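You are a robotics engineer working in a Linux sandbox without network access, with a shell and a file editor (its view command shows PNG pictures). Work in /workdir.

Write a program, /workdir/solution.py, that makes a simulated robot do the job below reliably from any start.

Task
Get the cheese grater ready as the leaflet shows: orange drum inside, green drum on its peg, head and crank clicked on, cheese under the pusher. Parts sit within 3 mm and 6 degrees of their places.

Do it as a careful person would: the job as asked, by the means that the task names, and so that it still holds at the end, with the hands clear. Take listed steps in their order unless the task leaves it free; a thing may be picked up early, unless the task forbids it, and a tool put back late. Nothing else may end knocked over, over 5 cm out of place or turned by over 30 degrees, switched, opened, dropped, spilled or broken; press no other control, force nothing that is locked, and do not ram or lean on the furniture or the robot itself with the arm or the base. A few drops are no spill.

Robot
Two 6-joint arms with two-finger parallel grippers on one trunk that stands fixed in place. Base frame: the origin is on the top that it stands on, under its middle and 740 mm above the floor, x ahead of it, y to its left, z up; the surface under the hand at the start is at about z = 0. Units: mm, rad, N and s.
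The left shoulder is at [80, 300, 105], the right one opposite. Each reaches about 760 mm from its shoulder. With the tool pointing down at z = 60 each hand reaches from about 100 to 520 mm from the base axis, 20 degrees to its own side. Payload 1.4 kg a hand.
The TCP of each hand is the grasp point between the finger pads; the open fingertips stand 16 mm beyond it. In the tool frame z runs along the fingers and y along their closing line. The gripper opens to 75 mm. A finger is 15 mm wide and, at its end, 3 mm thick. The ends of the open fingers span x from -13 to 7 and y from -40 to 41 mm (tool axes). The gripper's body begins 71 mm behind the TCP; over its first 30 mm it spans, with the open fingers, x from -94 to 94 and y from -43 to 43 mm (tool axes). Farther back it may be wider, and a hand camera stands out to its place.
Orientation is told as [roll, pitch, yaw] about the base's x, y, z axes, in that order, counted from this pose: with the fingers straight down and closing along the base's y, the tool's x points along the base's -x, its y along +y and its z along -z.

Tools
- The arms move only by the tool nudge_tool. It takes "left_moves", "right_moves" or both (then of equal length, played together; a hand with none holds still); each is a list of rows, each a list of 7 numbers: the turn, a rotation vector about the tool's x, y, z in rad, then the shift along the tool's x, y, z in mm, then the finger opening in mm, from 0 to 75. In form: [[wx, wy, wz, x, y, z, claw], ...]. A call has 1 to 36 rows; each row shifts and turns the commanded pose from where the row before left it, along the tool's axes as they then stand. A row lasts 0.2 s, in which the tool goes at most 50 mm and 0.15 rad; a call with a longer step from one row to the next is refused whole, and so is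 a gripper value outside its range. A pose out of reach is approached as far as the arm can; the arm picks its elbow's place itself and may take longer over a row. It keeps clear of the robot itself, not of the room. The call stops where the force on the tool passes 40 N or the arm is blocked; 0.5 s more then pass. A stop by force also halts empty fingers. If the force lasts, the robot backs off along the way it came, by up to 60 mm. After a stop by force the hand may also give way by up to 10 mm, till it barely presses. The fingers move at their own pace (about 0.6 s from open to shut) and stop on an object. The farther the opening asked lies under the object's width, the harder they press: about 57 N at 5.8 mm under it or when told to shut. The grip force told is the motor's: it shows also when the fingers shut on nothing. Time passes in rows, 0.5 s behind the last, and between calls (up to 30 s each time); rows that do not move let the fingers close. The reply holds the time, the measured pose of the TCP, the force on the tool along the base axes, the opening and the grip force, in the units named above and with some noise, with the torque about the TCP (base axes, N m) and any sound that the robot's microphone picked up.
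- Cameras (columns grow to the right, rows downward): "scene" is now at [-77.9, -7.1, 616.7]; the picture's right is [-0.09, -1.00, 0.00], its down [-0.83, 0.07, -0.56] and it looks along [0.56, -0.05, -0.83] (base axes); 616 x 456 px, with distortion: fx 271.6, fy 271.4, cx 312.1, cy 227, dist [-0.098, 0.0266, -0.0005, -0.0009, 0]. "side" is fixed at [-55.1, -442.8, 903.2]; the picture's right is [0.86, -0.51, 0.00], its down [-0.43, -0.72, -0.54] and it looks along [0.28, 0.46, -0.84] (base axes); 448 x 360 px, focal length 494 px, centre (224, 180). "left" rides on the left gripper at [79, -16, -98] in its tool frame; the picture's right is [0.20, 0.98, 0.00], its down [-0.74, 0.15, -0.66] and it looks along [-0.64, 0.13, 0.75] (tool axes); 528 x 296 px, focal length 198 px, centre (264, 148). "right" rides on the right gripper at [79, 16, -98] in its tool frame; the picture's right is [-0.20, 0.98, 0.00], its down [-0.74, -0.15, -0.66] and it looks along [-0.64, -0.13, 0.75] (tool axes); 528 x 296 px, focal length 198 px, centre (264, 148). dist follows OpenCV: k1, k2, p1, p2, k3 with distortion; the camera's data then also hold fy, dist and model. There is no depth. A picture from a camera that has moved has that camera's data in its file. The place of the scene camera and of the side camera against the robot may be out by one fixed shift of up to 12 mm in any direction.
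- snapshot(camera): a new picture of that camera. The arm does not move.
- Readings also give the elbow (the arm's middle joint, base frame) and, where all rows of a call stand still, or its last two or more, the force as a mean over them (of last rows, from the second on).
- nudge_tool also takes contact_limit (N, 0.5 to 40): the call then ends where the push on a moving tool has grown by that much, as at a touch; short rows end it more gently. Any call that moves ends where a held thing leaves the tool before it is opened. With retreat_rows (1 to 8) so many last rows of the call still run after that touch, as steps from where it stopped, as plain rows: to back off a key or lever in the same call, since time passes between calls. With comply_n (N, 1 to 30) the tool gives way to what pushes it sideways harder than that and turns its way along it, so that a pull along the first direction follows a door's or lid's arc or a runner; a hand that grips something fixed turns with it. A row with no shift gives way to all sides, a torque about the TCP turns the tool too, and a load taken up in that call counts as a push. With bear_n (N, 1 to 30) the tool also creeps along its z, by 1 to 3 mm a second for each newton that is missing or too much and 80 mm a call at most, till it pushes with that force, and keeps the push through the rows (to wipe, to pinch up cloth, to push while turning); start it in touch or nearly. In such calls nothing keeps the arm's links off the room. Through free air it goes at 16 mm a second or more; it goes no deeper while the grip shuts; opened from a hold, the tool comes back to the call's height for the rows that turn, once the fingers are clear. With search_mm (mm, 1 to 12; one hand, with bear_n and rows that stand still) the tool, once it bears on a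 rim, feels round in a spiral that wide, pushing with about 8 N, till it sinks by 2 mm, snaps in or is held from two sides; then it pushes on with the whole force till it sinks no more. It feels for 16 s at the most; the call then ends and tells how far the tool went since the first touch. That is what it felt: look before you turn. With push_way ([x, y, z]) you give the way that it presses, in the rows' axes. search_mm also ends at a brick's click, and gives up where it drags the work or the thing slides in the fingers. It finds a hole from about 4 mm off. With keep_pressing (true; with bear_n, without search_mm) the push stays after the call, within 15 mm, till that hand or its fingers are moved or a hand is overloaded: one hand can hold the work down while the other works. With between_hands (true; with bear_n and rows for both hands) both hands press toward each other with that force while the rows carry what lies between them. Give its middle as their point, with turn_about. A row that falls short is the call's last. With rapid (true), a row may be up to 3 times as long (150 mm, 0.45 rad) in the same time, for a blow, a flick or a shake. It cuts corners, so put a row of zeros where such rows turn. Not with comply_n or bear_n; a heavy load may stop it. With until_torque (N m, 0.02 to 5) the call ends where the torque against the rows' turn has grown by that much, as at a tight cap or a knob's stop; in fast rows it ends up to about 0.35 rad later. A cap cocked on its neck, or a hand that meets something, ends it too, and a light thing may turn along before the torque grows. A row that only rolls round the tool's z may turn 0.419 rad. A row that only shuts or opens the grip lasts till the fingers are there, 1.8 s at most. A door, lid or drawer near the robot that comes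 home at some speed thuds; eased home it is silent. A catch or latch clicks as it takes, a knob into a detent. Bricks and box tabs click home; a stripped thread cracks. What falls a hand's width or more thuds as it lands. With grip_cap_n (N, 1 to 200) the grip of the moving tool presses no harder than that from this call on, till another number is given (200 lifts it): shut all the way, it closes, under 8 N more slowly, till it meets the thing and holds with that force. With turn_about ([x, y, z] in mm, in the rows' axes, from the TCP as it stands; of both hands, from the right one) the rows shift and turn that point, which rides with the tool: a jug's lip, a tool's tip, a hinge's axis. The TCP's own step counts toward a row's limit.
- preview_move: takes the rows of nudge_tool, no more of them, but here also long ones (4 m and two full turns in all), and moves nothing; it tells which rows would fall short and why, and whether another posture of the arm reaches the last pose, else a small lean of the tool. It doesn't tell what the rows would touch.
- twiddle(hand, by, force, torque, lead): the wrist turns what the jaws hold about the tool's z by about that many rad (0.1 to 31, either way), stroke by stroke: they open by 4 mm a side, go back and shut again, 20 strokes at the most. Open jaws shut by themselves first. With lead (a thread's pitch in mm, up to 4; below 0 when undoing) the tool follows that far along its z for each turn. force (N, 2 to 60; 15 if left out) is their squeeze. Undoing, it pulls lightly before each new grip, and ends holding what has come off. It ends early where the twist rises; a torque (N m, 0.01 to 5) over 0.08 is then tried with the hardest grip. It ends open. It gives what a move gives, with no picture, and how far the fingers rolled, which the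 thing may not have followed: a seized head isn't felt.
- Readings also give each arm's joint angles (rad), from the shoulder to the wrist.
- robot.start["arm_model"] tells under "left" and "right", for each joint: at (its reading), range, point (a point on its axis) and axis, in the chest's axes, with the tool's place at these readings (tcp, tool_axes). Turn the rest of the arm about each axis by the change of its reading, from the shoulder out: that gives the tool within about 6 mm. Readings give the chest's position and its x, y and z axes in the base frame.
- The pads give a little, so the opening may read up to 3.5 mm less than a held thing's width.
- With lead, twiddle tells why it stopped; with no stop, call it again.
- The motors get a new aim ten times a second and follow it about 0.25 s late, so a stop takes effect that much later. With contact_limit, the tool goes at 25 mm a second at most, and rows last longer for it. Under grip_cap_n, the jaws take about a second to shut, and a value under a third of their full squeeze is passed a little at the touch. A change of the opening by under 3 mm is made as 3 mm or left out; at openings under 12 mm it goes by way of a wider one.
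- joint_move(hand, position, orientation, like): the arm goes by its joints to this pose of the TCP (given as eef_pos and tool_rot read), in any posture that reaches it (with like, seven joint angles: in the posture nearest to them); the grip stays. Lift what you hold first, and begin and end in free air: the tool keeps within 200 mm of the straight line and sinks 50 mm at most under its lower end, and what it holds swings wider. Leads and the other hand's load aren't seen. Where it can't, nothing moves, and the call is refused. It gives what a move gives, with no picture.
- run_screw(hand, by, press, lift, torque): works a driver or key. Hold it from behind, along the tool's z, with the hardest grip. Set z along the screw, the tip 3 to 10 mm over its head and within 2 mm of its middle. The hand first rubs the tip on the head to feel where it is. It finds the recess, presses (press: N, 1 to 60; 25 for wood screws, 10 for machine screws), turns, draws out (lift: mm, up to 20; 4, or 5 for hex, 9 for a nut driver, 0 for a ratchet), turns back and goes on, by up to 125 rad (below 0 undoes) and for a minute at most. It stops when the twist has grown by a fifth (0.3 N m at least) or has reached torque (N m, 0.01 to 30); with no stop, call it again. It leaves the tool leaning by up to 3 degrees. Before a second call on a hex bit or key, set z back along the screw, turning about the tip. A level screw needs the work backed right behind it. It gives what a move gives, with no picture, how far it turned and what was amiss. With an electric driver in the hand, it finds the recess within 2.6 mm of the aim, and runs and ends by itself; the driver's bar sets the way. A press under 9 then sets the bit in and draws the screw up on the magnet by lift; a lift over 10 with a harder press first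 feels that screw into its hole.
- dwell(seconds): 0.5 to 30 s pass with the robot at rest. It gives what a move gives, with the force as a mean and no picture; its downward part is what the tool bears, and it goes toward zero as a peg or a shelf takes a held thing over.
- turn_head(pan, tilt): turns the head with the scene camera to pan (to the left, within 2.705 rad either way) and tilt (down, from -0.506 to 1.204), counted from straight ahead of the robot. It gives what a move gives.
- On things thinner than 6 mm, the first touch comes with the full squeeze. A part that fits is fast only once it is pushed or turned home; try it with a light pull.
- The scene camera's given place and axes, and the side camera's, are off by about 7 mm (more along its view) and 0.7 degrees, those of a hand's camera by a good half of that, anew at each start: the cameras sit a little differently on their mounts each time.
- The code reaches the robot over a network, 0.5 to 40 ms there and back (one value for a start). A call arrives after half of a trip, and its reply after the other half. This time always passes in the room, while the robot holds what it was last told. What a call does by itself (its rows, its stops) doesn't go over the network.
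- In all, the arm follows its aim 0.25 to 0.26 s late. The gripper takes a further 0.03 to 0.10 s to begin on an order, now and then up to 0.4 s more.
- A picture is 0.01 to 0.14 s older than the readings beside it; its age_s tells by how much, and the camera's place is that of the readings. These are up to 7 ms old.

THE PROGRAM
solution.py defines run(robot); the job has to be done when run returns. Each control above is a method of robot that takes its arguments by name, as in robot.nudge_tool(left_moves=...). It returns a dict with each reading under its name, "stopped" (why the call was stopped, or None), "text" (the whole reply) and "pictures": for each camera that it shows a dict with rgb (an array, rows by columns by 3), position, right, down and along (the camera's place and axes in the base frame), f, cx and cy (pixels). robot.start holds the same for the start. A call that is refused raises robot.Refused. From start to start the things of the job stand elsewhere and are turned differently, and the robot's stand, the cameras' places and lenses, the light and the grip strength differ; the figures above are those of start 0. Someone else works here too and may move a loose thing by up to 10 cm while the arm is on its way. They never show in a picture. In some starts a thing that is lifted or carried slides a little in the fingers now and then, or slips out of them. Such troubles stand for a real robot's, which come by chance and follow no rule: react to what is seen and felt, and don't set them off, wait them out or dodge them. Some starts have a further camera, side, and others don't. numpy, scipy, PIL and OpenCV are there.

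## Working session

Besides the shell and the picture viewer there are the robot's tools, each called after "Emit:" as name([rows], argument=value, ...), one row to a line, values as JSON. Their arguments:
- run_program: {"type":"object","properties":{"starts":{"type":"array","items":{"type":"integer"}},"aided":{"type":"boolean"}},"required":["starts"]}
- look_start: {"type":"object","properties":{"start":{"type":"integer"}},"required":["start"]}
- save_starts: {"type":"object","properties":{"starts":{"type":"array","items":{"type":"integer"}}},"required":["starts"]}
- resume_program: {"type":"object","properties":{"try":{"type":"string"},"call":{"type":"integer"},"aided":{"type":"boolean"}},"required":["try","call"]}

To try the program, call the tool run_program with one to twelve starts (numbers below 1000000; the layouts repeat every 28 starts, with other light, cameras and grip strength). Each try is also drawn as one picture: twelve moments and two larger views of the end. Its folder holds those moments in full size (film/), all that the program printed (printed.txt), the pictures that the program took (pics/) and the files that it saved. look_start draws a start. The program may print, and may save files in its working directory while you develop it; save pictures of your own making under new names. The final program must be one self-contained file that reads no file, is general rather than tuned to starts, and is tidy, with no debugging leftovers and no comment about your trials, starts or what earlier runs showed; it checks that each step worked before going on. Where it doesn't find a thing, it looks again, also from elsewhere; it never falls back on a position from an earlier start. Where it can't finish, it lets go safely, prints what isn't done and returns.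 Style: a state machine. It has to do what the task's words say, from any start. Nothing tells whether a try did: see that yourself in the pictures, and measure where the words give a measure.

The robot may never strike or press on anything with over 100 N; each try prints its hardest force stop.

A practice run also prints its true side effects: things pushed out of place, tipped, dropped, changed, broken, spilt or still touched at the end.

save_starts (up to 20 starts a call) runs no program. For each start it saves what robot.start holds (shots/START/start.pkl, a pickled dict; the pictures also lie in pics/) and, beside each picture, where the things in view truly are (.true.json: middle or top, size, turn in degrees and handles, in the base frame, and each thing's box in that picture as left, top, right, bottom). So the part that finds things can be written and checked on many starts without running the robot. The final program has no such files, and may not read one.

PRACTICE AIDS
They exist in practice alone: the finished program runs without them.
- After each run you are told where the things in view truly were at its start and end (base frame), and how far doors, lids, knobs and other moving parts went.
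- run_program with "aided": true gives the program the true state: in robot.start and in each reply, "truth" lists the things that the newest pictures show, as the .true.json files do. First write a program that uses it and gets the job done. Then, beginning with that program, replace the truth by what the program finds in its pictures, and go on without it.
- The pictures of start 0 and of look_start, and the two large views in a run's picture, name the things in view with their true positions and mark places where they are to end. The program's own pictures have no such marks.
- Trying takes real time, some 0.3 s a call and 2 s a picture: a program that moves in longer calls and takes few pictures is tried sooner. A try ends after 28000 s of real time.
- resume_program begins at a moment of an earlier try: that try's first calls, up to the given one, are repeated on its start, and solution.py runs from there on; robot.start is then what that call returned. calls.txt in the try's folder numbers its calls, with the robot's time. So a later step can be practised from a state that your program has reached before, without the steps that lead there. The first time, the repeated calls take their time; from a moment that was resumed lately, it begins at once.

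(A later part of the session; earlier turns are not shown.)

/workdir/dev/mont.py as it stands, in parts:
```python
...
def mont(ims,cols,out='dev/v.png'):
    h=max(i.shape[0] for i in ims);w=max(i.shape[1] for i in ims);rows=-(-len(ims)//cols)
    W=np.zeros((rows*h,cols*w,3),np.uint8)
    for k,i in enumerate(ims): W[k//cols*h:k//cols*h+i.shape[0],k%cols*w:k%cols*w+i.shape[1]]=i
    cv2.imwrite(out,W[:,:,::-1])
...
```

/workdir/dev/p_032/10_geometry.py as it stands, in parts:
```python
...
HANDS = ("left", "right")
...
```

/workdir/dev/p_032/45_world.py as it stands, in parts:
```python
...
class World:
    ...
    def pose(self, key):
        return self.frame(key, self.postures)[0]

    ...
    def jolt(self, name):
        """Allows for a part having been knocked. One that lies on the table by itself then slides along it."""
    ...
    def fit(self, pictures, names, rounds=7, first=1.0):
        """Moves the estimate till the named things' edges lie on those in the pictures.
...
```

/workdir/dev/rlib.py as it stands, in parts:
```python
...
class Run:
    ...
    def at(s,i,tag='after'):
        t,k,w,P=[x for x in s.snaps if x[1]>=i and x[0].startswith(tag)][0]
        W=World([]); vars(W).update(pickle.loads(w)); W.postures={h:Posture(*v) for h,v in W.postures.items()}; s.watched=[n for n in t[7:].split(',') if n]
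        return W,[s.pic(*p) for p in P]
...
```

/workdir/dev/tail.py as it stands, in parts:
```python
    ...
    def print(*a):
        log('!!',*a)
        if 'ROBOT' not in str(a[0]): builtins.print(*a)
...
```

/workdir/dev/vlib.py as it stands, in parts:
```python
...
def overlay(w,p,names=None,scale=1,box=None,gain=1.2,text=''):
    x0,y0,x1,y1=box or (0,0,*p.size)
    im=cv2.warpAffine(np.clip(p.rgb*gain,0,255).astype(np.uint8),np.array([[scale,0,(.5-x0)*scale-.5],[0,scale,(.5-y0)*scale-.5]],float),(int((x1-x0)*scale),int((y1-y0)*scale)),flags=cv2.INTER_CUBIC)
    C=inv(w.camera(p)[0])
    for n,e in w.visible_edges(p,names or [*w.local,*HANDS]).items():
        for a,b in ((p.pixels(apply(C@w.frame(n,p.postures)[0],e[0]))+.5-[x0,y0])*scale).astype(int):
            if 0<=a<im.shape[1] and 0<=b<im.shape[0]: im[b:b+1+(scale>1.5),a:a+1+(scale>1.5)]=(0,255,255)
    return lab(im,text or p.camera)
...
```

View /workdir/dev/v.png

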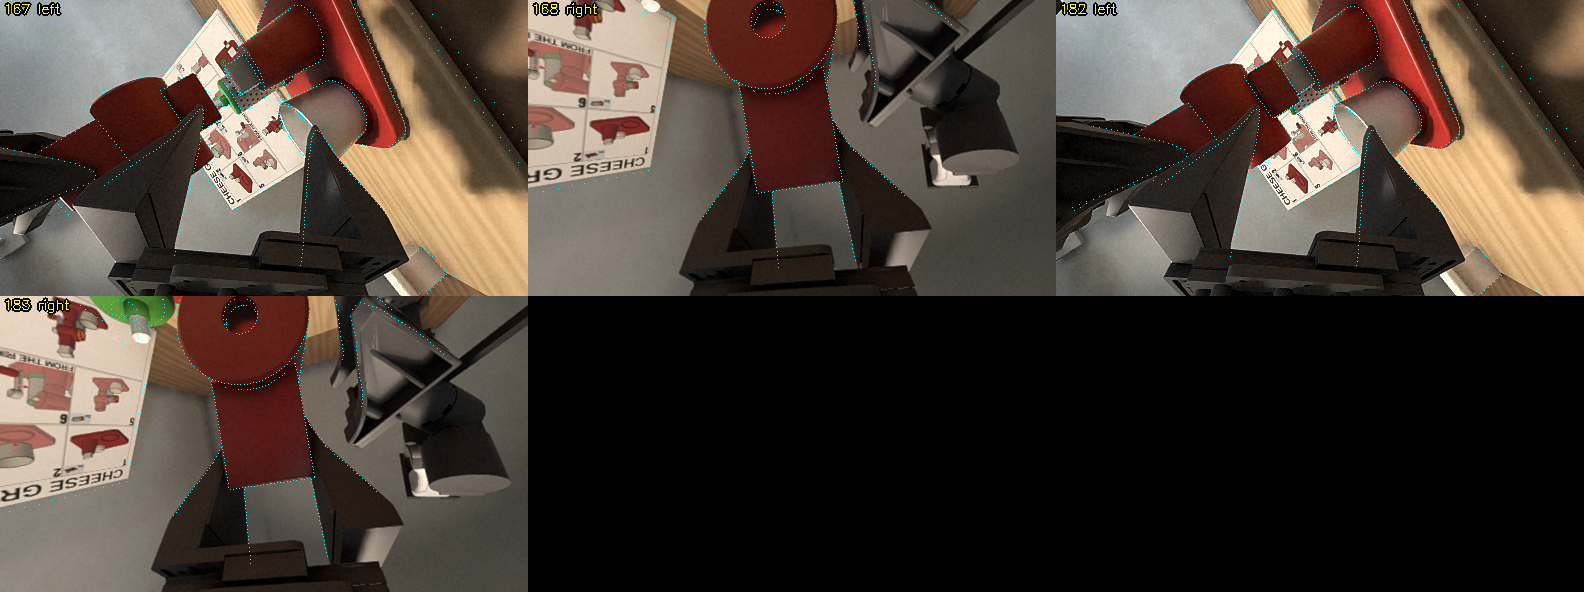

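```bash
cd /workdir/dev; cat > j1.py <<'E'
from rlib import *
np.set_printoptions(precision=2,suppress=True,linewidth=200)
R=Run(32,112); ims=[]
for i in (168,358):
    w,P=R.at(i,'before'); names=[*HANDS,*(n for n in w.local if n!='leaflet')]
    t=deepcopy(w); t.jolt('stand'); t.jolt('head')
    for x,r in ((w,7),(t,9)):
        sc=x.fit(P,names,r)[1]; print({n:(int(s.count),round(float(s.share),2)) for n,s in sc.items() if s.count}, x.pose('stand')[:3,3])
        ims.append(overlay(x,P[0],None,3.4,(200,0,430,170),gain=1.5))
mont(ims,2,'/workdir/dev/v.png')
E
OMP_NUM_THREADS=1 python3 j1.py; cat replay.py cmpv.sh
```

```text
{'left': (195, 0.44), 'right': (137, 0.6), 'stand': (195, 0.71), 'green drum': (71, 0.81), 'board': (36, 0.37), 'head': (361, 0.72), 'cup': (116, 0.57), 'pusher': (16, 0.71)} [308.07 -77.95  13.54]
{'left': (197, 0.45), 'right': (136, 0.62), 'stand': (195, 0.82), 'green drum': (77, 0.72), 'board': (36, 0.57), 'head': (351, 0.69), 'cup': (112, 0.52), 'pusher': (17, 0.57)} [312.23 -79.33  14.46]
{'left': (170, 0.53), 'right': (130, 0.56), 'stand': (192, 0.75), 'green drum': (72, 0.77), 'board': (29, 0.55), 'head': (361, 0.72), 'cup': (101, 0.53), 'pusher': (14, 0.74)} [316.23 -80.13  12.37]
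{'left': (169, 0.56), 'right': (134, 0.55), 'stand': (194, 0.77), 'green drum': (72, 0.76), 'board': (29, 0.54), 'head': (360, 0.73), 'cup': (101, 0.6), 'pusher': (14, 0.74)} [315.41 -79.74  12.43]
"""replay.py RUN starts(comma|all) parts: rerun the filter over each seated move; error part-host at mouth | worst inside | after release; tilt errors part/host after release"""
from rlib import *
import re
if os.environ.get('MOD'): exec(open(os.environ['MOD']).read(),vars(sys.modules['plib']))
run=sys.argv[1]; res={}; np.set_printoptions(precision=1)
for s in sys.argv[2].split(',') if sys.argv[2]!='all' else [d.split('start')[1] for d in sorted(glob.glob(f'/workdir/runs/{int(run):03d}_*'))]:
    R=Run(run,s); ev=pickle.load(open(R.dir+'/events.pkl','rb')); L=open(R.dir+'/trace.txt').read(); seen=set()
    for m in re.finditer(r'TAKE \[(\d+)\] t=\d+ cpu=\d+ ([a-z ]+?) (left|right) seated=True.*?\n(CHOOSE|RECOVER) \[(\d+)\]',L,re.S):
        a,n,b=int(m[1]),m[2],int(m[5])
        if m[4]=='RECOVER' or (sys.argv[3]!='all' and n[:3] not in sys.argv[3]) or n in seen: continue
        seen.add(n); ks=[k for k,x in enumerate(R.snaps) if a<x[1]<=b and x[0].startswith('before')]
        w,_=R.at(R.snaps[ks[0]][1],'before'); mouth=[]; inside=[0]; h=SEATS[n].host; i0=int(re.search(r'RELEASE \[(\d+)',m[0])[1])
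        for k0,k in zip([None]+ks,ks):
            if k0 is not None:
                for j,name,args in ev:
                    if k0<j<=k: getattr(w,name)(*(({h:Posture(*v) for h,v in args[0].items()},) if name=='follow' else args))
            if k==ks[-1]: w.local[n]=shift(-SEATS[n].out*SEATS[n].short)@w.local[n]
            _,P=R.at(R.snaps[k][1],'before'); sc=w.update(P,R.watched); aside,o=standing_out(w,n)
            t=R.truth(R.snaps[k][1]); C=lambda n:apply(w.pose(n),SHAPES[n].mesh.centre)
            e=C(n)-C(h)-(np.array(t[n]['centre'])-t[h]['centre']); u=way_out(n,place_of(w,n)); e-=u*(e@u)
            if len(R.watched)>1 and norm(aside)<12 and SEATS[n].depth-3<o<SEATS[n].depth+16: mouth.append(e)
            elif norm(aside)<12 and o<SEATS[n].depth and R.snaps[k][1]<=i0: inside.append(norm(e))
        te=lambda n:abs(angle_between(w.pose(n)[:3,2],Z)/DEG-t[n]['tilt'])*(n!='cheese')
        r=np.array([norm(np.mean(mouth,0)),max(inside),norm(e),te(n),te(h),norm(aside),SHAPES[n].mismatch(w.pose(n),place_of(w,n))[1]/DEG]); res.setdefault(n,[]).append(r)
        if not os.environ.get('Q'): print(s,n,m[3],r,flush=True)
for n,e in res.items(): e=np.array(e); print(f'{n:12s} mouth,inside,after,tilt,hosttilt,aside,ang: mean',e.mean(0),'max',e.max(0))
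#!/bin/bash
# cmpv.sh RUN starts parts 'mod1' 'mod2' ...
export OMP_NUM_THREADS=1; cd /workdir/dev; r=$1; s=$2; p=$3; shift 3; k=0
for m in "$@"; do k=$((k+1)); echo "$m" > /tmp/m$k.py; (echo "== $m"; MOD=/tmp/m$k.py python3 replay.py $r $s $p) > /tmp/o$k 2>&1 & [ $((k%2)) = 0 ] && wait; done; wait
for i in $(seq $k); do cat /tmp/o$i; done
```

View /workdir/dev/v.png

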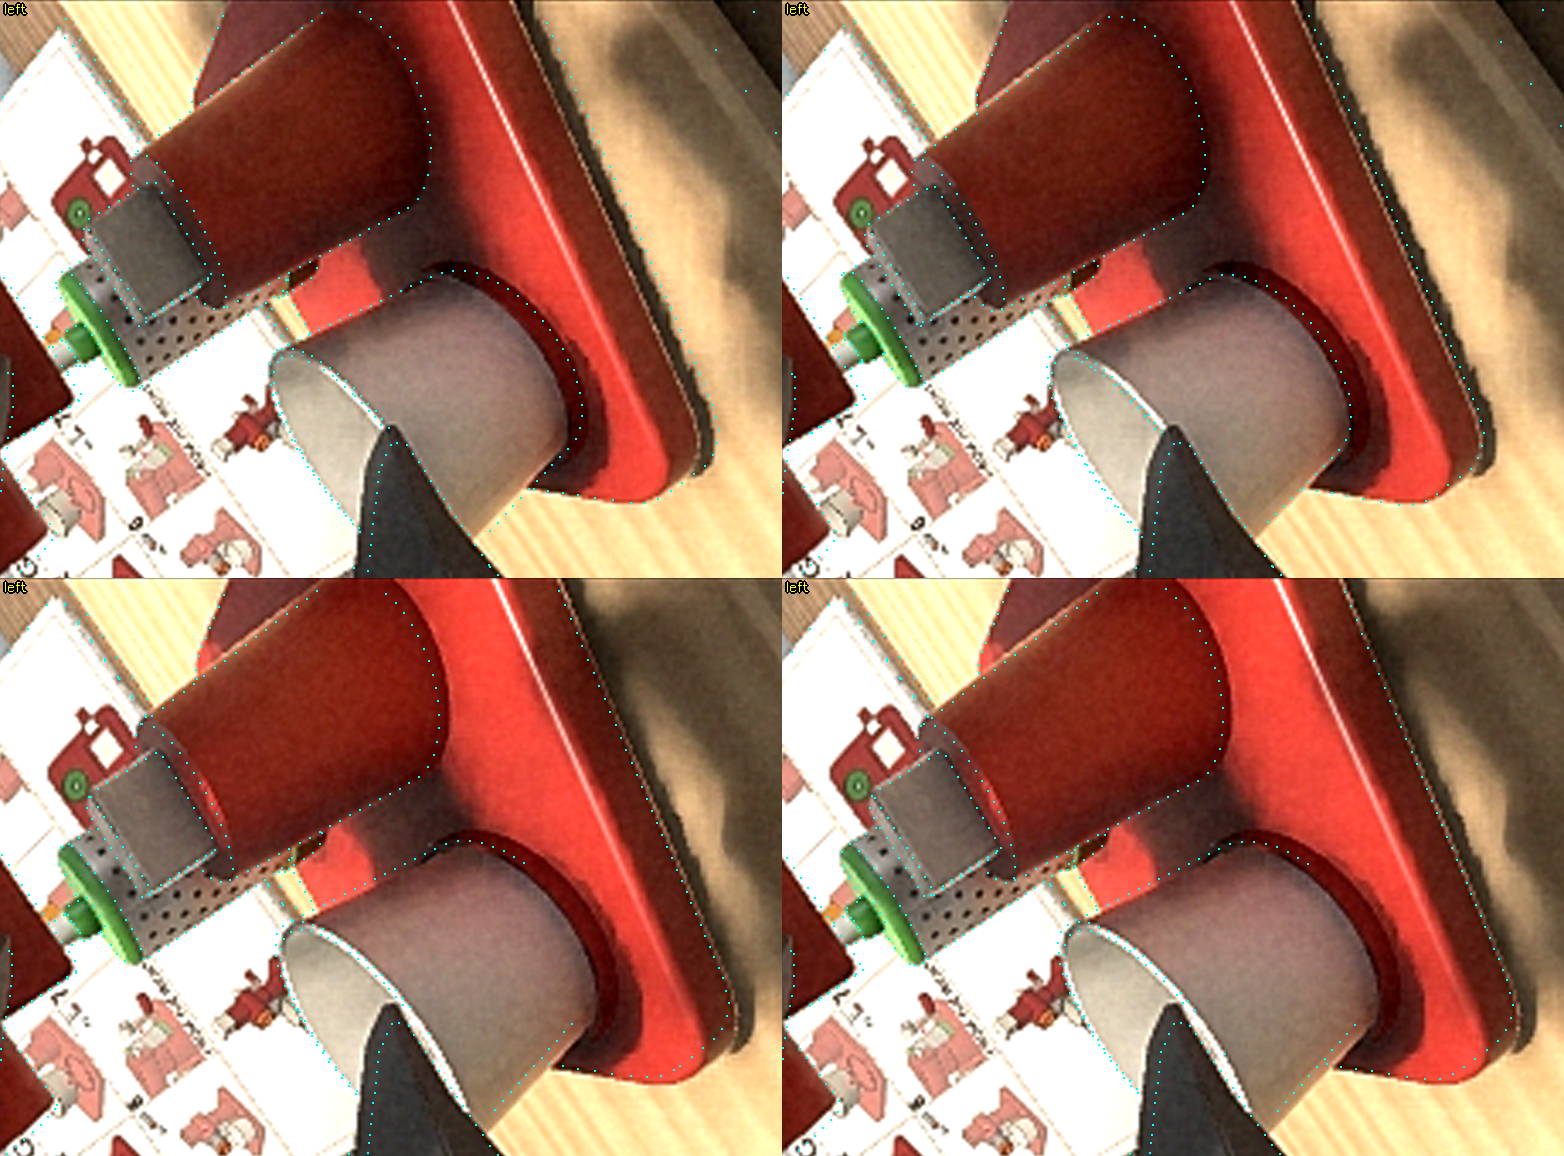

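```bash
cd /workdir; wc -l p/*.py; cat p/00_head.py p/10_geometry.py p/20_shapes.py
```

```text
    21 p/00_head.py
   187 p/10_geometry.py
   379 p/20_shapes.py
   136 p/30_body.py
   107 p/40_pictures.py
   286 p/45_world.py
   171 p/50_finding.py
   158 p/60_space.py
   303 p/65_plans.py
   325 p/70_skills.py
   155 p/80_job.py
     2 p/90_run.py
  2230 total
"""Sets up the rotary cheese grater with two arms.

The parts' shapes are fitted to the camera pictures, together with the arms' own errors. A planner picks hands, grips
and paths, and a state machine (Job, at the end) works through the leaflet's steps, checking each before it goes on.
Units are mm, rad and N; a pose is a 4 x 4 matrix.
"""

import math
from collections import namedtuple
from contextlib import suppress
from copy import copy, deepcopy
from functools import lru_cache
from itertools import islice
from operator import attrgetter

import cv2
import numpy as np
from scipy import ndimage
from scipy.sparse.csgraph import dijkstra
from scipy.spatial.transform import Rotation

# ---------------------------------------------------------------- geometry

X, Y, Z = np.eye(3)
SAME = np.eye(4)
DEG = math.pi / 180


def norm(v):
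    return np.sqrt(np.einsum("...i,...i", v, v))


def cross(a, b):
    a, b = np.asarray(a), np.asarray(b)
    return a.take((1, 2, 0), -1) * b.take((2, 0, 1), -1) - a.take((2, 0, 1), -1) * b.take((1, 2, 0), -1)


def unit(v):
    v = np.asarray(v, float)
    return v / (norm(v)[..., None] + 1e-12)


def shift(*offset):
    offset = np.asarray(offset if len(offset) == 3 else offset[0], float)
    T = np.tile(SAME, offset.shape[:-1] + (1, 1))
    T[..., :3, 3] = offset
    return T


def turn(axis, angle):
    """Turn (or array of turns) about the x, y or z axis."""
    i = ("xyz".index(axis) + 1) % 3
    j = (i + 1) % 3
    T = np.tile(SAME, np.shape(angle) + (1, 1))
    T[..., i, i] = T[..., j, j] = np.cos(angle)
    T[..., j, i] = np.sin(angle)
    T[..., i, j] = -T[..., j, i]
    return T


def all_round(n):
    return turn("z", np.arange(n) * 2 * math.pi / n)


def inv(T):
    return np.linalg.inv(T)


def apply(T, points):
    """Points (3 or n x 3) taken through a pose or through each of an array of poses."""
    points = np.asarray(points, float)
    if points.ndim == 1:
        return T[..., :3, :3] @ points + T[..., :3, 3]
    return points @ np.swapaxes(T[..., :3, :3], -1, -2) + T[..., None, :3, 3]


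def from_step(step):
    """Pose of a rotation vector and a shift."""
    T = shift(step[3:])
    T[:3, :3] = cv2.Rodrigues(np.array(step[:3], float))[0]
    return T


def to_step(T):
    return np.concatenate([Rotation.from_matrix(T[..., :3, :3]).as_rotvec(), T[..., :3, 3]], axis=-1)


def aligning(a, b):
    """The least turn that takes direction a to direction b."""
    return from_step([*(unit(cross(a, b)) * angle_between(a, b)), 0, 0, 0])


def angle_between(a, b):
    return np.arctan2(norm(cross(a, b)), np.sum(np.multiply(a, b), axis=-1))


def about(point, T):
    return shift(point) @ T @ shift(-np.asarray(point))


def twists(T):
    """Rows: how space moves (spin, speed at the origin) for unit turns about and shifts along the axes of T."""
    rows = np.zeros((6, 6))
    rows[:3, :3] = rows[3:, 3:] = T[:3, :3].T
    rows[:3, 3:] = cross(T[:3, 3], T[:3, :3].T)
    return rows


def spread(angle, distance):
    return np.repeat([angle, distance], 3).astype(float)


def heading(T):
    return math.atan2(T[1, 0], T[0, 0])


def wrap(angle):
    return (angle + math.pi) % (2 * math.pi) - math.pi


def pick_evenly(weights, n):
    """n indices, each as often as its weight asks."""
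    return np.searchsorted(np.cumsum(weights), (np.arange(n) + 0.5) / n * weights.sum())


def grid(*axes):
    return np.stack(np.meshgrid(*axes, indexing="ij"), axis=-1).reshape(-1, len(axes)).astype(float)


# ---------------------------------------------------------------- arm kinematics

HANDS = ("left", "right")
OTHER = {"left": "right", "right": "left"}
SIDE = {"left": 1.0, "right": -1.0}
BASE = {hand: shift(60, 300 * side, 0) for hand, side in SIDE.items()}
TOOL_DOWN = turn("y", math.pi)
SHOULDER, UPPER_ARM, FOREARM, WRIST_LINK, WRIST_TO_TCP = (20, 0, 105), 264, (245, 0, 60), 74, (44, 0, 166.3)
JOINT_AXES = (2, 1, 1, 1, 0, 2)
JOINT_LOW = np.array([-2.583, -1.535, 0.42, -1.535, -1.44, -2.059])
JOINT_HIGH = np.array([2.583, 2.059, 3.054, 1.535, 1.44, 2.059])
JOINT_LEVERS = np.array([400, 450, 400, 220, 170, 90])


def joints_from_reading(hand, angles):
    s = SIDE[hand]
    return np.array([-s * angles[0], angles[1], angles[3], angles[4], s * (angles[5] - math.pi / 2), s * angles[6]])


def link_frames(hand, q):
    """Frames of turret, upper arm, forearm, wrist link, wrist housing and tool."""
    turret = BASE[hand] @ turn("z", q[..., 0])
    upper = turret @ shift(SHOULDER) @ turn("y", q[..., 1])
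    fore = upper @ shift(0, 0, UPPER_ARM) @ turn("y", q[..., 2] - math.pi / 2)
    link = fore @ shift(FOREARM) @ turn("y", q[..., 3] - math.pi / 2)
    housing = link @ shift(0, 0, -WRIST_LINK) @ turn("x", q[..., 4])
    tool = housing @ turn("z", q[..., 5]) @ (TOOL_DOWN @ shift(WRIST_TO_TCP))
    return turret, upper, fore, link, housing, tool


def forward(hand, q):
    return link_frames(hand, q)[-1]


def joint_twists(hand, q):
    frames = link_frames(hand, q)
    return np.array([twists(frames[min(j, 4)])[axis] for j, axis in enumerate(JOINT_AXES)])


def joint_torques(hand, q, force, point):
    """What a force at a point does at each joint, in N m."""
    return joint_twists(hand, q) @ np.r_[cross(point, force), force] / 1000


def joint_room(q):
    return np.minimum(q - JOINT_LOW, JOINT_HIGH - q).min(axis=-1)


def joint_distance(a, b):
    """About how far the arm's parts travel between two postures."""
    return norm((a - b) * JOINT_LEVERS)


def inverse(hand, T):
    """Joint angles for tool poses; joint_room of them is negative where a pose is out of reach."""
    wrist = apply(T, -np.array(WRIST_TO_TCP)) - BASE[hand][:3, 3]
    yaw = np.arctan2(wrist[..., 1], wrist[..., 0])
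    M = turn("z", -yaw) @ T @ TOOL_DOWN
    pitch, roll = np.arctan2(M[..., 0, 2], M[..., 2, 2]), np.arctan2(M[..., 1, 0], M[..., 1, 1])
    lean = np.arcsin(np.clip(-M[..., 1, 2], -1, 1))
    out = np.hypot(wrist[..., 0], wrist[..., 1]) - SHOULDER[0] + WRIST_LINK * np.sin(pitch)
    up = wrist[..., 2] - SHOULDER[2] + WRIST_LINK * np.cos(pitch)
    fore = norm(FOREARM)
    bend = np.arccos(np.clip((out ** 2 + up ** 2 - UPPER_ARM ** 2 - fore ** 2) / (2 * UPPER_ARM * fore), -1, 1))
    shoulder = np.arctan2(out, up) - np.arctan2(fore * np.sin(bend), UPPER_ARM + fore * np.cos(bend))
    elbow = bend + math.atan2(FOREARM[2], FOREARM[0])
    return np.stack([yaw, shoulder, elbow, wrap(pitch + math.pi - shoulder - elbow), lean, roll], axis=-1)


def own_weight_torques(hand, q):
    masses = ((1, 1.2, (0, 0, 130)), (2, 1.0, (120, 0, 50)), (3, 0.45, (0, 0, -50)), (4, 0.4, (0, 0, 0)),
              (5, 0.7, (-35, 0, -95)))
    frames, axes, total = link_frames(hand, q), joint_twists(hand, q), np.zeros(6)
    for link, kg, centre in masses:
        weight = -9.81 * kg * Z
        total[:link + 1] += axes[:link + 1] @ np.r_[cross(apply(frames[link], centre), weight), weight] / 1000
    return total


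# ---------------------------------------------------------------- shapes

RED, GREEN, ORANGE, YELLOW, WHITE, GREY, WOOD, BEECH, PAPER, BLACK = range(10)


def circle(radius, z, n=32):
    return apply(all_round(n), (radius, 0, z))


def rectangle(length, width, z, corner=0.0):
    arc, a, b = np.linspace(0, 1, 6 if corner else 1), length / 2 - corner, width / 2 - corner
    return np.array([(x + corner * math.cos(angle), y + corner * math.sin(angle), z)
                     for k, (x, y) in enumerate(((a, b), (-a, b), (-a, -b), (a, -b)))
                     for angle in (k + arc) * math.pi / 2])


def lathe(profile, colour, T=SAME, n=32):
    return [apply(T, circle(r, z, n)) for r, z in profile], colour


def stack(profile, colour, T=SAME, corner=0.0):
    return [apply(T, rectangle(a, b, z, corner)) for a, b, z in profile], colour


def block(length, width, low, high, radius, colour):
    """A box with rounded edges."""
    insets, rises = np.array([2, 0.6, 0]) * radius, np.array([0, 0.3, 1]) * radius
    profile = zip(np.r_[insets, insets[::-1]], np.r_[low + rises, high - rises[::-1]])
    return stack([(length - inset, width - inset, z) for inset, z in profile], colour, corner=radius)


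class Mesh:
    """Solids, each lofted through a list of rings, with the edges that can show in a picture."""

    def __init__(self, *lofts):
        vertices, faces, colours = [], [], []
        for rings, colour in lofts:
            n, first, looped = len(rings[0]), len(vertices), np.allclose(rings[0], rings[-1])
            bands = colour if isinstance(colour, list) else [colour] * (len(rings) - 1)
            count = len(rings) - looped
            vertices += list(np.concatenate(rings[:count]))
            for k, band in enumerate(bands):
                low, high = first + k * n, first + (k + 1) % count * n
                for i in range(n):
                    j = (i + 1) % n
                    faces += [(low + i, low + j, high + j), (low + i, high + j, high + i)]
                    colours += [band, band]
            last = len(vertices) - n
            for i in range(1, 1 if looped else n - 1):
                faces += [(first, first + i + 1, first + i), (last, last + i, last + i + 1)]
                colours += [bands[0], bands[-1]]
        self.vertices, self.faces, self.colours = np.array(vertices), np.array(faces), np.array(colours)
        self.corners = self.vertices[self.faces]
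        spans = cross(self.corners[:, 1] - self.corners[:, 0], self.corners[:, 2] - self.corners[:, 0])
        self.areas, self.normals = norm(spans) / 2, unit(spans)
        self.offsets = (self.normals * self.corners[:, 0]).sum(1)
        owner = {(f[i], f[(i + 1) % 3]): k for k, f in enumerate(faces) for i in range(3)}
        edges = np.array([(a, b, k, owner[b, a]) for (a, b), k in owner.items() if a < b])
        bend = (self.normals[edges[:, 2]] * self.normals[edges[:, 3]]).sum(1)
        painted = self.colours[edges[:, 2]] != self.colours[edges[:, 3]]
        keep = (bend < 0.999) | painted
        self.edges, self.sharp = edges[keep], ((bend < 0.5) | painted)[keep]
        self.half = np.ptp(self.vertices, axis=0) / 2
        self.centre = self.vertices.min(0) + self.half
        self.radius = norm(self.vertices - self.centre).max()

    def facing(self, eye):
        return self.normals @ eye > self.offsets

    def edge_samples(self, eye, spacing):
        """Points along the outlines and creases seen from eye, their directions and faces, and which are outline."""
        front = self.facing(eye)
        f0, f1 = front[self.edges[:, 2]], front[self.edges[:, 3]]
        use = (f0 != f1) | (f0 & self.sharp)
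        edges = np.where(f0[use, None], self.edges[use], self.edges[use][:, [1, 0, 3, 2]])
        a, b = self.vertices[edges[:, 0]], self.vertices[edges[:, 1]]
        arcs = angle_between(a - eye, b - eye) + 1e-9
        ends = np.cumsum(arcs)
        marks = np.arange(spacing / 2, arcs.sum() - 1e-6, spacing)
        k = np.searchsorted(ends, marks)
        points = b[k] + (a - b)[k] * ((ends[k] - marks) / arcs[k])[:, None]
        return points, unit(b - a)[k], edges[k, 2], (f0 != f1)[use][k]

    def surface_samples(self, n):
        """Points spread evenly over the surface, and their faces."""
        faces = pick_evenly(self.areas, n)
        shares = np.random.default_rng(0).dirichlet(np.ones(3), n)
        return (self.corners[faces] * shares[:, :, None]).sum(1), faces

    def hides(self, eye, points):
        """Which points lie behind the mesh as seen from eye."""
        rays, middle = points - eye, self.centre - eye
        near = (norm(cross(unit(rays), middle)) < self.radius) & (norm(rays) > norm(middle) - self.radius)
        if near.any():
            a, b, c = np.swapaxes(self.corners[self.facing(eye)] - eye, 0, 1)
            planes = np.stack([cross(b, c), cross(c, a), cross(a, b)])
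            shares = np.float32(planes / ((planes[0] * a).sum(1)[:, None] - 1e-9)) @ np.float32(rays[near].T)
            near[near] = ((shares.min(0) > 0) & (shares.sum(0) > 1 + 1.2 / norm(rays[near]))).any(0)
        return near


class Prism:
    """Obstacle: an upright rounded rectangle that may taper or be hollow."""

    def __init__(self, length, width, low, high, T=SAME, corner=0.0, taper=0.0, wall=0.0):
        self.pose = T @ shift(0, 0, (low + high) / 2)
        self.half = np.array([length / 2 - corner, width / 2 - corner, (high - low) / 2])
        self.corner, self.taper, self.wall = corner, taper, wall

    def distance(self, T, points):
        x, y, z = apply(inv(T @ self.pose), points).T
        side = self.beyond(abs(x) - self.half[0], abs(y) - self.half[1]) - self.corner
        side -= self.taper * np.clip(z, -self.half[2], self.half[2])
        if self.wall:
            side = abs(side + self.wall / 2) - self.wall / 2
        return self.beyond(side, abs(z) - self.half[2])

    @staticmethod
    def beyond(a, b):
        return np.where((a > 0) & (b > 0), np.sqrt(a * a + b * b), np.maximum(a, b))


def cylinder(radius, low, high, T=SAME, **more):
    return Prism(2 * radius, 2 * radius, low, high, T, radius, **more)


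# ---------------------------------------------------------------- the robot's own shape

OPEN = 75.0
CAMERA = {hand: shift(78.66, -16.29 * s, -97.9 - 0.5 * s) @ turn("z", (90 - 11.71 * s) * DEG) @ turn("x", -41.05 * DEG)
          for hand, s in SIDE.items()}
# A finger's sections along the tool's z: z, least x, most x, thickness, set-back of its inner face.
FINGER = np.array([(-73, -90.5, 6, 18.4, 5), (-61, -90.5, 6, 18.4, 5), (-55, -67.8, 6.8, 21.1, 2.8),
                   (-40, -49, 8.2, 15.2, 1.4), (-20, -33.1, 8, 7.4, 0.6), (0, -14.2, 7.5, 4.4, -0.7),
                   (16, -2.8, 4.7, 3, 0.2)])


@lru_cache(maxsize=64)
def gripper_mesh(opening):
    fingers = [([rectangle(b - a, t, z) + ((a + b) / 2, s * ((opening + t) / 2 + back), 0)
                 for z, a, b, t, back in FINGER], BLACK) for s in (1, -1)]
    return Mesh(*fingers, stack([(92, 86, -92), (92, 86, -70)], BLACK, shift(-44, 0, 0)),
                lathe([(33, -195), (33, -92)], BLACK, shift(-44, 0, 0), 12))


def ball_row(a, b, n):
    return np.linspace(a, b, n)


def finger_balls():
    balls = []
    for z, n in ((14, 2), (7, 3), (-1, 3), (-11, 3), (-22, 4), (-35, 4), (-49, 4), (-66, 5)):
        low, high, thick, back = (np.interp(z, FINGER[:, 0], FINGER[:, k]) for k in range(1, 5))
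        r = thick / 2
        balls += [(x, back + r, z, r + (14 - z) / 25) for x in np.linspace(low + r, high - r, n)]
    return np.array(balls)


FINGER_BALLS = finger_balls()
PALM_BALLS = np.vstack([np.c_[grid((-78, -44, -10), (-30, 0, 30), (-85,)), np.full(9, 19)],
                        ball_row((-44, 0, -120, 38), (-44, 0, -180, 38), 3)])
ARM_BALLS = {1: np.vstack([(0, -12, 5, 52), (0, 12, 5, 52), ball_row((0, 0, 60, 42), (0, 0, 200, 42), 4),
                           (0, 0, 258, 52)]),
             2: np.vstack([ball_row((70, 0, 60, 38), (240, 0, 60, 42), 5), (15, 0, 52, 52)]),
             3: np.array([(40, 0, -38, 38), (66, 0, -70, 44)], float)}
TRUNK_BALLS = np.vstack([(0, 0, 20, 66), (0, 0, 60, 62), ball_row((-8, 0, 110, 32), (-170, 0, 560, 32), 12),
                         *[(60, 300 * s, z, 48) for s in (1, -1) for z in (15, 55)]])
ARM_FOOT = Prism(88, 218, 0, 65)


def hand_balls(hand, opening):
    """Balls (x, y, z, radius) that cover the gripper and its camera, in the tool's frame, for one or many openings."""
    camera = ball_row((0, 0, -128, 18), (*apply(CAMERA[hand], (0, 0, -10)), 21), 4)
    balls = np.vstack([FINGER_BALLS, FINGER_BALLS * (1, -1, 1, 1), PALM_BALLS, camera])
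    sides = np.repeat([0.5, -0.5, 0], [len(FINGER_BALLS), len(FINGER_BALLS), len(PALM_BALLS) + len(camera)])
    return balls + np.multiply.outer(opening, np.outer(sides, (0, 1, 0, 0)))


def robot_balls(hand, q, in_tool):
    """Centres and radii of the balls that cover an arm; those of the upper arm come first, those in the tool last."""
    frames = link_frames(hand, q)
    groups = {**ARM_BALLS, 5: in_tool}
    return (np.concatenate([apply(frames[link], balls[..., :3]) for link, balls in groups.items()], axis=-2),
            np.concatenate([balls[(0,) * (balls.ndim - 2)][:, 3] for balls in groups.values()]))


# ---------------------------------------------------------------- the grater's parts

Grip = namedtuple("Grip", "pose width opening cost")


def grips(point, closing, width, tilts, way=-Z, pad=6.0, gap=11.0, cost=0.0):
    """Tool poses that pinch a part at a point: coming along `way`, tilted about the closing line, either way round."""
    found = []
    for y in (unit(closing), -unit(closing)):
        T = shift(point)
        T[:3, :3] = np.column_stack([unit(cross(y, way)), y, cross(unit(cross(y, way)), y)])
        found += [Grip(T @ turn("y", tilt * DEG) @ shift(0, 0, -pad), width, min(OPEN, width + 2 * gap),
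                       cost + 0.4 * min(1, (tilt / 90) ** 2)) for tilt in tilts]
    return found


class Shape:
    """A part as cameras and planner know it: its twins (turns that leave it the same), rests and grips."""

    def __init__(self, mesh, prisms, twins=SAME[None], rests=(SAME,), holds=(), weight=0.0, solid=None, squeeze=200):
        self.mesh, self.solid, self.prisms, self.twins, self.weight = mesh, solid or mesh, prisms, twins, weight
        self.squeeze = squeeze
        self.round = len(twins) > 4 and np.allclose(twins[:, 2, 2], 1)
        self.rests = [self.laid(R) for R in rests]
        self.points = self.spread(np.vstack([mesh.vertices, mesh.surface_samples(300)[0]]), 48)
        self.grips = []
        for grip in filter(self.fits, holds):
            if all(abs(twins @ grip.pose - other.pose).max((1, 2)).min() > 0.01 for other in self.grips):
                self.grips.append(grip)

    def laid(self, R):
        """The part turned by R, its middle over the origin and its lowest point on z = 0."""
        return shift(*-apply(R, self.mesh.centre)[:2], -apply(R, self.mesh.vertices)[:, 2].min()) @ R

    def spread(self, points, n):
        chosen, gaps = [], norm(points - self.mesh.centre)
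        for _ in range(n):
            chosen.append(points[gaps.argmax()])
            gaps = np.minimum(gaps, norm(points - chosen[-1]))
        return np.array(chosen)

    def fits(self, grip):
        balls = hand_balls("left", grip.opening)
        return (self.distance(SAME, apply(grip.pose, balls[:, :3])) - balls[:, 3]).min() > 3

    def distance(self, T, points):
        return np.min([prism.distance(T, points) for prism in self.prisms], axis=0)

    def twin_near(self, T, other):
        """Of the poses that look the same as T, the one nearest to another pose."""
        if self.round:
            D = inv(T) @ other
            return T @ turn("z", math.atan2(D[1, 0] - D[0, 1], D[0, 0] + D[1, 1]))
        twins = T @ self.twins
        return twins[(twins[:, :3, :3] * other[:3, :3]).sum((1, 2)).argmax()]

    def mismatch(self, T, other):
        """How far the middle is off and by what angle the part is turned."""
        return (norm(apply(T, self.mesh.centre) - apply(other, self.mesh.centre)),
                norm(to_step(inv(self.twin_near(T, other)) @ other)[:3]))


BOARD_TOP, PLATE_TOP, POST_TOP, HOPPER_TOP = 12.0, 17.5, 85.4, 141.0
POST, PEG, RING = shift(40.1, -35.3, 0), shift(35.2, 53.1, 0), shift(-48.3, -35.4, 0)
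HOPPER, BARREL = shift(7.2, 0, 0), shift(0, 0, 59.2) @ turn("y", math.pi / 2)


def stand_shape():
    """A plate with the post for the head and the peg for the spare drum. It is carried by the post."""
    mesh = Mesh(stack([(200, 180, 0), (200, 180, PLATE_TOP - 2), (196, 176, PLATE_TOP)], RED, corner=25),
                lathe([(29.6, PLATE_TOP + 0.05), (24.1, POST_TOP)], RED, POST),
                stack([(29.5, 17.6, POST_TOP + 0.05), (29.5, 17.6, 108)], WHITE, POST),
                lathe([(22.5, PLATE_TOP + 0.05), (22.5, 32.5), (18.5, 40.5)], WHITE, PEG))
    prisms = [Prism(200, 180, 0, PLATE_TOP + 2, corner=25), cylinder(27.5, 0, POST_TOP, POST, taper=-0.081),
              Prism(30, 18, POST_TOP, 108, POST), cylinder(22.5, 0, 40.5, PEG)]
    holds = [grip for off, tilt in grid(np.arange(-75, 91, 15) * DEG, (-15, 0, 15))
             for grip in grips(apply(POST, 72 * Z), apply(turn("z", off), POST[:3, 3]), 51, [tilt], gap=12,
                               cost=12 * math.sin(off) ** 2 + abs(tilt) / 5)]
    return Shape(mesh, prisms, holds=holds, weight=13.0)


def head_shape():
    """A level barrel, open toward -x, between the hopper above and the socket for the post below."""
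    def saddle(length, width, z=None, side=1):
        ys = np.linspace(-width / 2, width / 2, 7)
        return np.array([(7.2 + s * length / 2, s * y, 59.2 + side * math.sqrt(31.8 ** 2 - y * y) if z is None else z)
                         for s in (1, -1) for y in ys])

    hopper = [saddle(51.1, 44.9), saddle(51.1, 44.9, HOPPER_TOP), saddle(46.1, 39.9, HOPPER_TOP), saddle(46.1, 39.9)]
    foot = [saddle(44, 33.7, 0), saddle(44, 33.7, side=-1), saddle(31, 19, side=-1), saddle(31, 19, 0)]
    barrel = [(8.3, 43), (8.3, 38), (27.9, 38), (27.9, -40), (30, -43), (32, -43), (32, 43), (8.3, 43)]
    mesh = Mesh((hopper + hopper[:1], RED), (foot + foot[:1], RED), lathe(barrel, RED, BARREL))
    prisms = [Prism(44, 34, 0, 40, HOPPER), cylinder(32, -43, 43, BARREL),
              Prism(51.1, 44.9, 80, HOPPER_TOP, HOPPER, wall=2.5)]
    tilts = range(-100, 101, 10)
    holds = grips((7.2, 0, 120), Y, 44.9, tilts, pad=2) + grips((7.2, 0, 120), X, 51.1, tilts, pad=2)
    holds += grips((7.2, 0, 104), Y, 44.9, (-110, -90, -70, 70, 90, 110), cost=1)
    holds += grips((7.2, 0, 14), Y, 35, (-150, -130, -110, -90, -70, 70, 90, 110, 130, 150), cost=1)
    holds += [grip for s in (1, -1) for grip in grips((25 * s, 0, 59.2), Y, 64, range(-60, 61, 20), -s * X, cost=2)]
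    holds += grips((7.2, 0, 12), X, 45, (-150, -130, -110, 110, 130, 150), cost=1)
    rests = [SAME, turn("y", 90 * DEG), turn("y", -90 * DEG), turn("x", 87 * DEG), turn("x", -87 * DEG),
             turn("x", math.pi)]
    return Shape(mesh, prisms, rests=rests, holds=holds, weight=1.5)


def drum_shape(colour):
    """A drum standing on its open end, with its axle on top."""
    profile = [(24, 85), (24, 15.5), (24, 0), (29.1, 0), (29.1, 15.5), (27.3, 15.5), (27.3, 89.3), (27.6, 92.3),
               (25, 95), (7.6, 95), (7.6, 105.3)]
    mesh = Mesh(lathe(profile, [GREY] + [colour] * 4 + [GREY] + [colour] * 4),
                lathe([(5.7, 105.35), (5.7, 119.6), (4.3, 121)], WHITE, n=12))
    tilts = range(-100, 101, 10)
    holds = grips((0, 0, 76), Y, 54.4, tilts) + grips((0, 0, 55), Y, 54.4, tilts)
    holds += grips((0, 0, 109), Y, 13, (-90, -65, -40, 40, 65, 90), gap=9, cost=8)
    if colour == ORANGE:
        holds += grips((0, 0, 3), Y, 58, (-65, -58, -52, -45, 45, 52, 58, 65), Z, pad=8, cost=0.3)
    return Shape(mesh, [cylinder(28.5, 0, 92.6), cylinder(7.8, 92.6, 121)], all_round(24), [SAME, turn("x", 91 * DEG)],
                 holds, weight=0.9)


def cup_shape():
    mesh = Mesh(lathe([(35.8, 0), (44.5, 58), (41.7, 58), (33, 3)], WHITE))
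    prisms = [cylinder(40.2, 0, 58, taper=0.15, wall=3), cylinder(36, 0, 3)]
    holds = grips((41.2, 0, 45), (1, 0, -0.15), 4.5, range(-75, 76, 15), gap=13)
    return Shape(mesh, prisms, all_round(24), [SAME, turn("x", 81.4 * DEG), turn("x", math.pi)], holds, weight=0.5,
                 solid=Mesh(lathe([(35.8, 0), (44.5, 58)], WHITE)))


def pusher_shape():
    mesh = Mesh(block(43.2, 37.8, 0.3, 60, 1.5, WHITE), block(52, 46, 51, 64, 3.3, WHITE))
    tilts = range(-100, 101, 10)
    holds = grips((0, 0, 58), Y, 46, tilts, pad=4) + grips((0, 0, 58), X, 52, tilts, pad=4)
    for y, width, way in ((X, 42.8, Y), (Y, 37.8, X), (Z, 64, Y)):
        holds += grips((0, 0, 32), y, width, range(-180, 180, 15), way, gap=7, cost=1)
    rests = [SAME, turn("x", 85.5 * DEG), turn("y", 85 * DEG), turn("x", math.pi)]
    return Shape(mesh, [Prism(43, 38, 0, 53), Prism(52, 46, 53, 64)], all_round(2), rests, holds, weight=0.5)


def crank_shape():
    """The hub, whose socket faces down, and the arm with its knob."""
    knob = shift(65.3, 0, 0)
    mesh = Mesh(lathe([(13, 0), (13, 19.3)], WHITE, n=24),
                stack([(66, 16.9, 0), (66, 16.9, 6.9)], WHITE, shift(42, 0, 0)),
                lathe([(7.8, 6.95), (10.8, 12), (10.8, 41), (7.8, 46)], RED, knob, 16))
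    prisms = [cylinder(13, 0, 19.3), Prism(75, 17, 0, 7, shift(37.5, 0, 0)), cylinder(11, 0, 46, knob)]
    holds = [grip for T in all_round(12)[:6] for grip in grips((0, 0, 11.5), T[:3, 1], 26, range(-48, 49, 12), pad=9)]
    knob_hidden = [grip.pose[0, 0] < 0 and abs(grip.pose[0, 1]) > 0.1 for grip in holds]
    holds = [grip._replace(cost=grip.cost + 5 * hidden) for grip, hidden in zip(holds, knob_hidden)]
    holds += [grip for y in (X, Y) for grip in grips((65.3, 0, 28), y, 21.6, range(-135, 136, 15), pad=9, cost=1.0)]
    return Shape(mesh, prisms, rests=[SAME, turn("x", 90 * DEG), turn("x", -90 * DEG)], holds=holds, weight=0.3)


def cheese_shape():
    twins = np.tile(SAME, (24, 1, 1))
    twins[:, :3, :3] = Rotation.create_group("O").as_matrix()
    return Shape(Mesh(block(36, 36, 0, 36, 2, YELLOW)), [Prism(36, 36, 0, 36)], about((0, 0, 18), twins),
                 holds=grips((0, 0, 31), Y, 36, range(-60, 61, 10), pad=10), weight=0.5, squeeze=3)


def leaflet_shape():
    slope = shift(0, -96, 2) @ turn("x", 60 * DEG) @ shift(0, 156, 0)
    return Shape(Mesh(stack([(422, 313, -3), (422, 313, 0)], PAPER, slope)), [Prism(440, 330, -170, 8, slope)],
                 solid=Mesh(stack([(420, 190, 0), (420, 190, 1)], PAPER)))


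def board_shape():
    rim = [(680, 240, 6), (720, 280, 6), (720, 280, BOARD_TOP), (680, 240, BOARD_TOP), (680, 240, 6)]
    return Shape(Mesh(stack([(720, 280, 0), (720, 280, BOARD_TOP)], BEECH)), [Prism(720, 280, -20, BOARD_TOP)],
                 all_round(2), solid=Mesh(stack(rim, BEECH)))


SHAPES = {"stand": stand_shape(), "green drum": drum_shape(GREEN), "board": board_shape(),
          "orange drum": drum_shape(ORANGE), "head": head_shape(), "cheese": cheese_shape(), "leaflet": leaflet_shape(),
          "cup": cup_shape(), "crank": crank_shape(), "pusher": pusher_shape()}
SCENERY = ("board", "leaflet")
# Turns after which a part looks the same from afar, but not from close by.
LOOKALIKES = {"pusher": [turn("z", 90 * DEG)]}

# Where each part belongs, in the leaflet's order: on which part, its pose there, the way out (in that part's axes), its
# own point that goes in first, how far it slides in, from how much farther out it comes straight, how far short of its
# place it is let go, how far short it may be left, the push that seats it, and how well it has to be aimed.
Seat = namedtuple("Seat", "host pose out tip depth lead short near push slack")
SEATS = {"cup": Seat("stand", RING @ shift(0, 0, 18), Z, (0, 0, 0), 8, 25, 0, 3.5, 3, 1.5),
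         "green drum": Seat("stand", PEG @ shift(0, 0, 18), Z, (0, 0, 0), 23, 25, 0, 3.5, 6, 1.5),
         "head": Seat("stand", POST @ shift(0, 0, POST_TOP) @ inv(HOPPER), Z, (7.2, 0, 0), 23, 25, 0, 3, 30, 1.0),
         "orange drum": Seat("head", BARREL @ shift(0, 0, -59), -X, (0, 0, 92.6), 77, 45, 0, 7, 4, 1.5),
         "crank": Seat("head", BARREL @ shift(0, 0, 47.2), X, (0, 0, 0), 16, 25, 0, 3, 28, 1.0),
         "cheese": Seat("head", HOPPER @ shift(-0.6, 0, 84.5), Z, (0, 0, 0), 56.5, 25, 40.5, 12, 0, 1.2),
         "pusher": Seat("head", HOPPER @ shift(0, 0, 120.5), Z, (0, 0, 0), 20.5, 25, 3, 3.5, 0, 1.0)}
# The parts that click on, each with the part that has to be held against the push.
CLICK_ON = {"head": None, "crank": "orange drum"}
```

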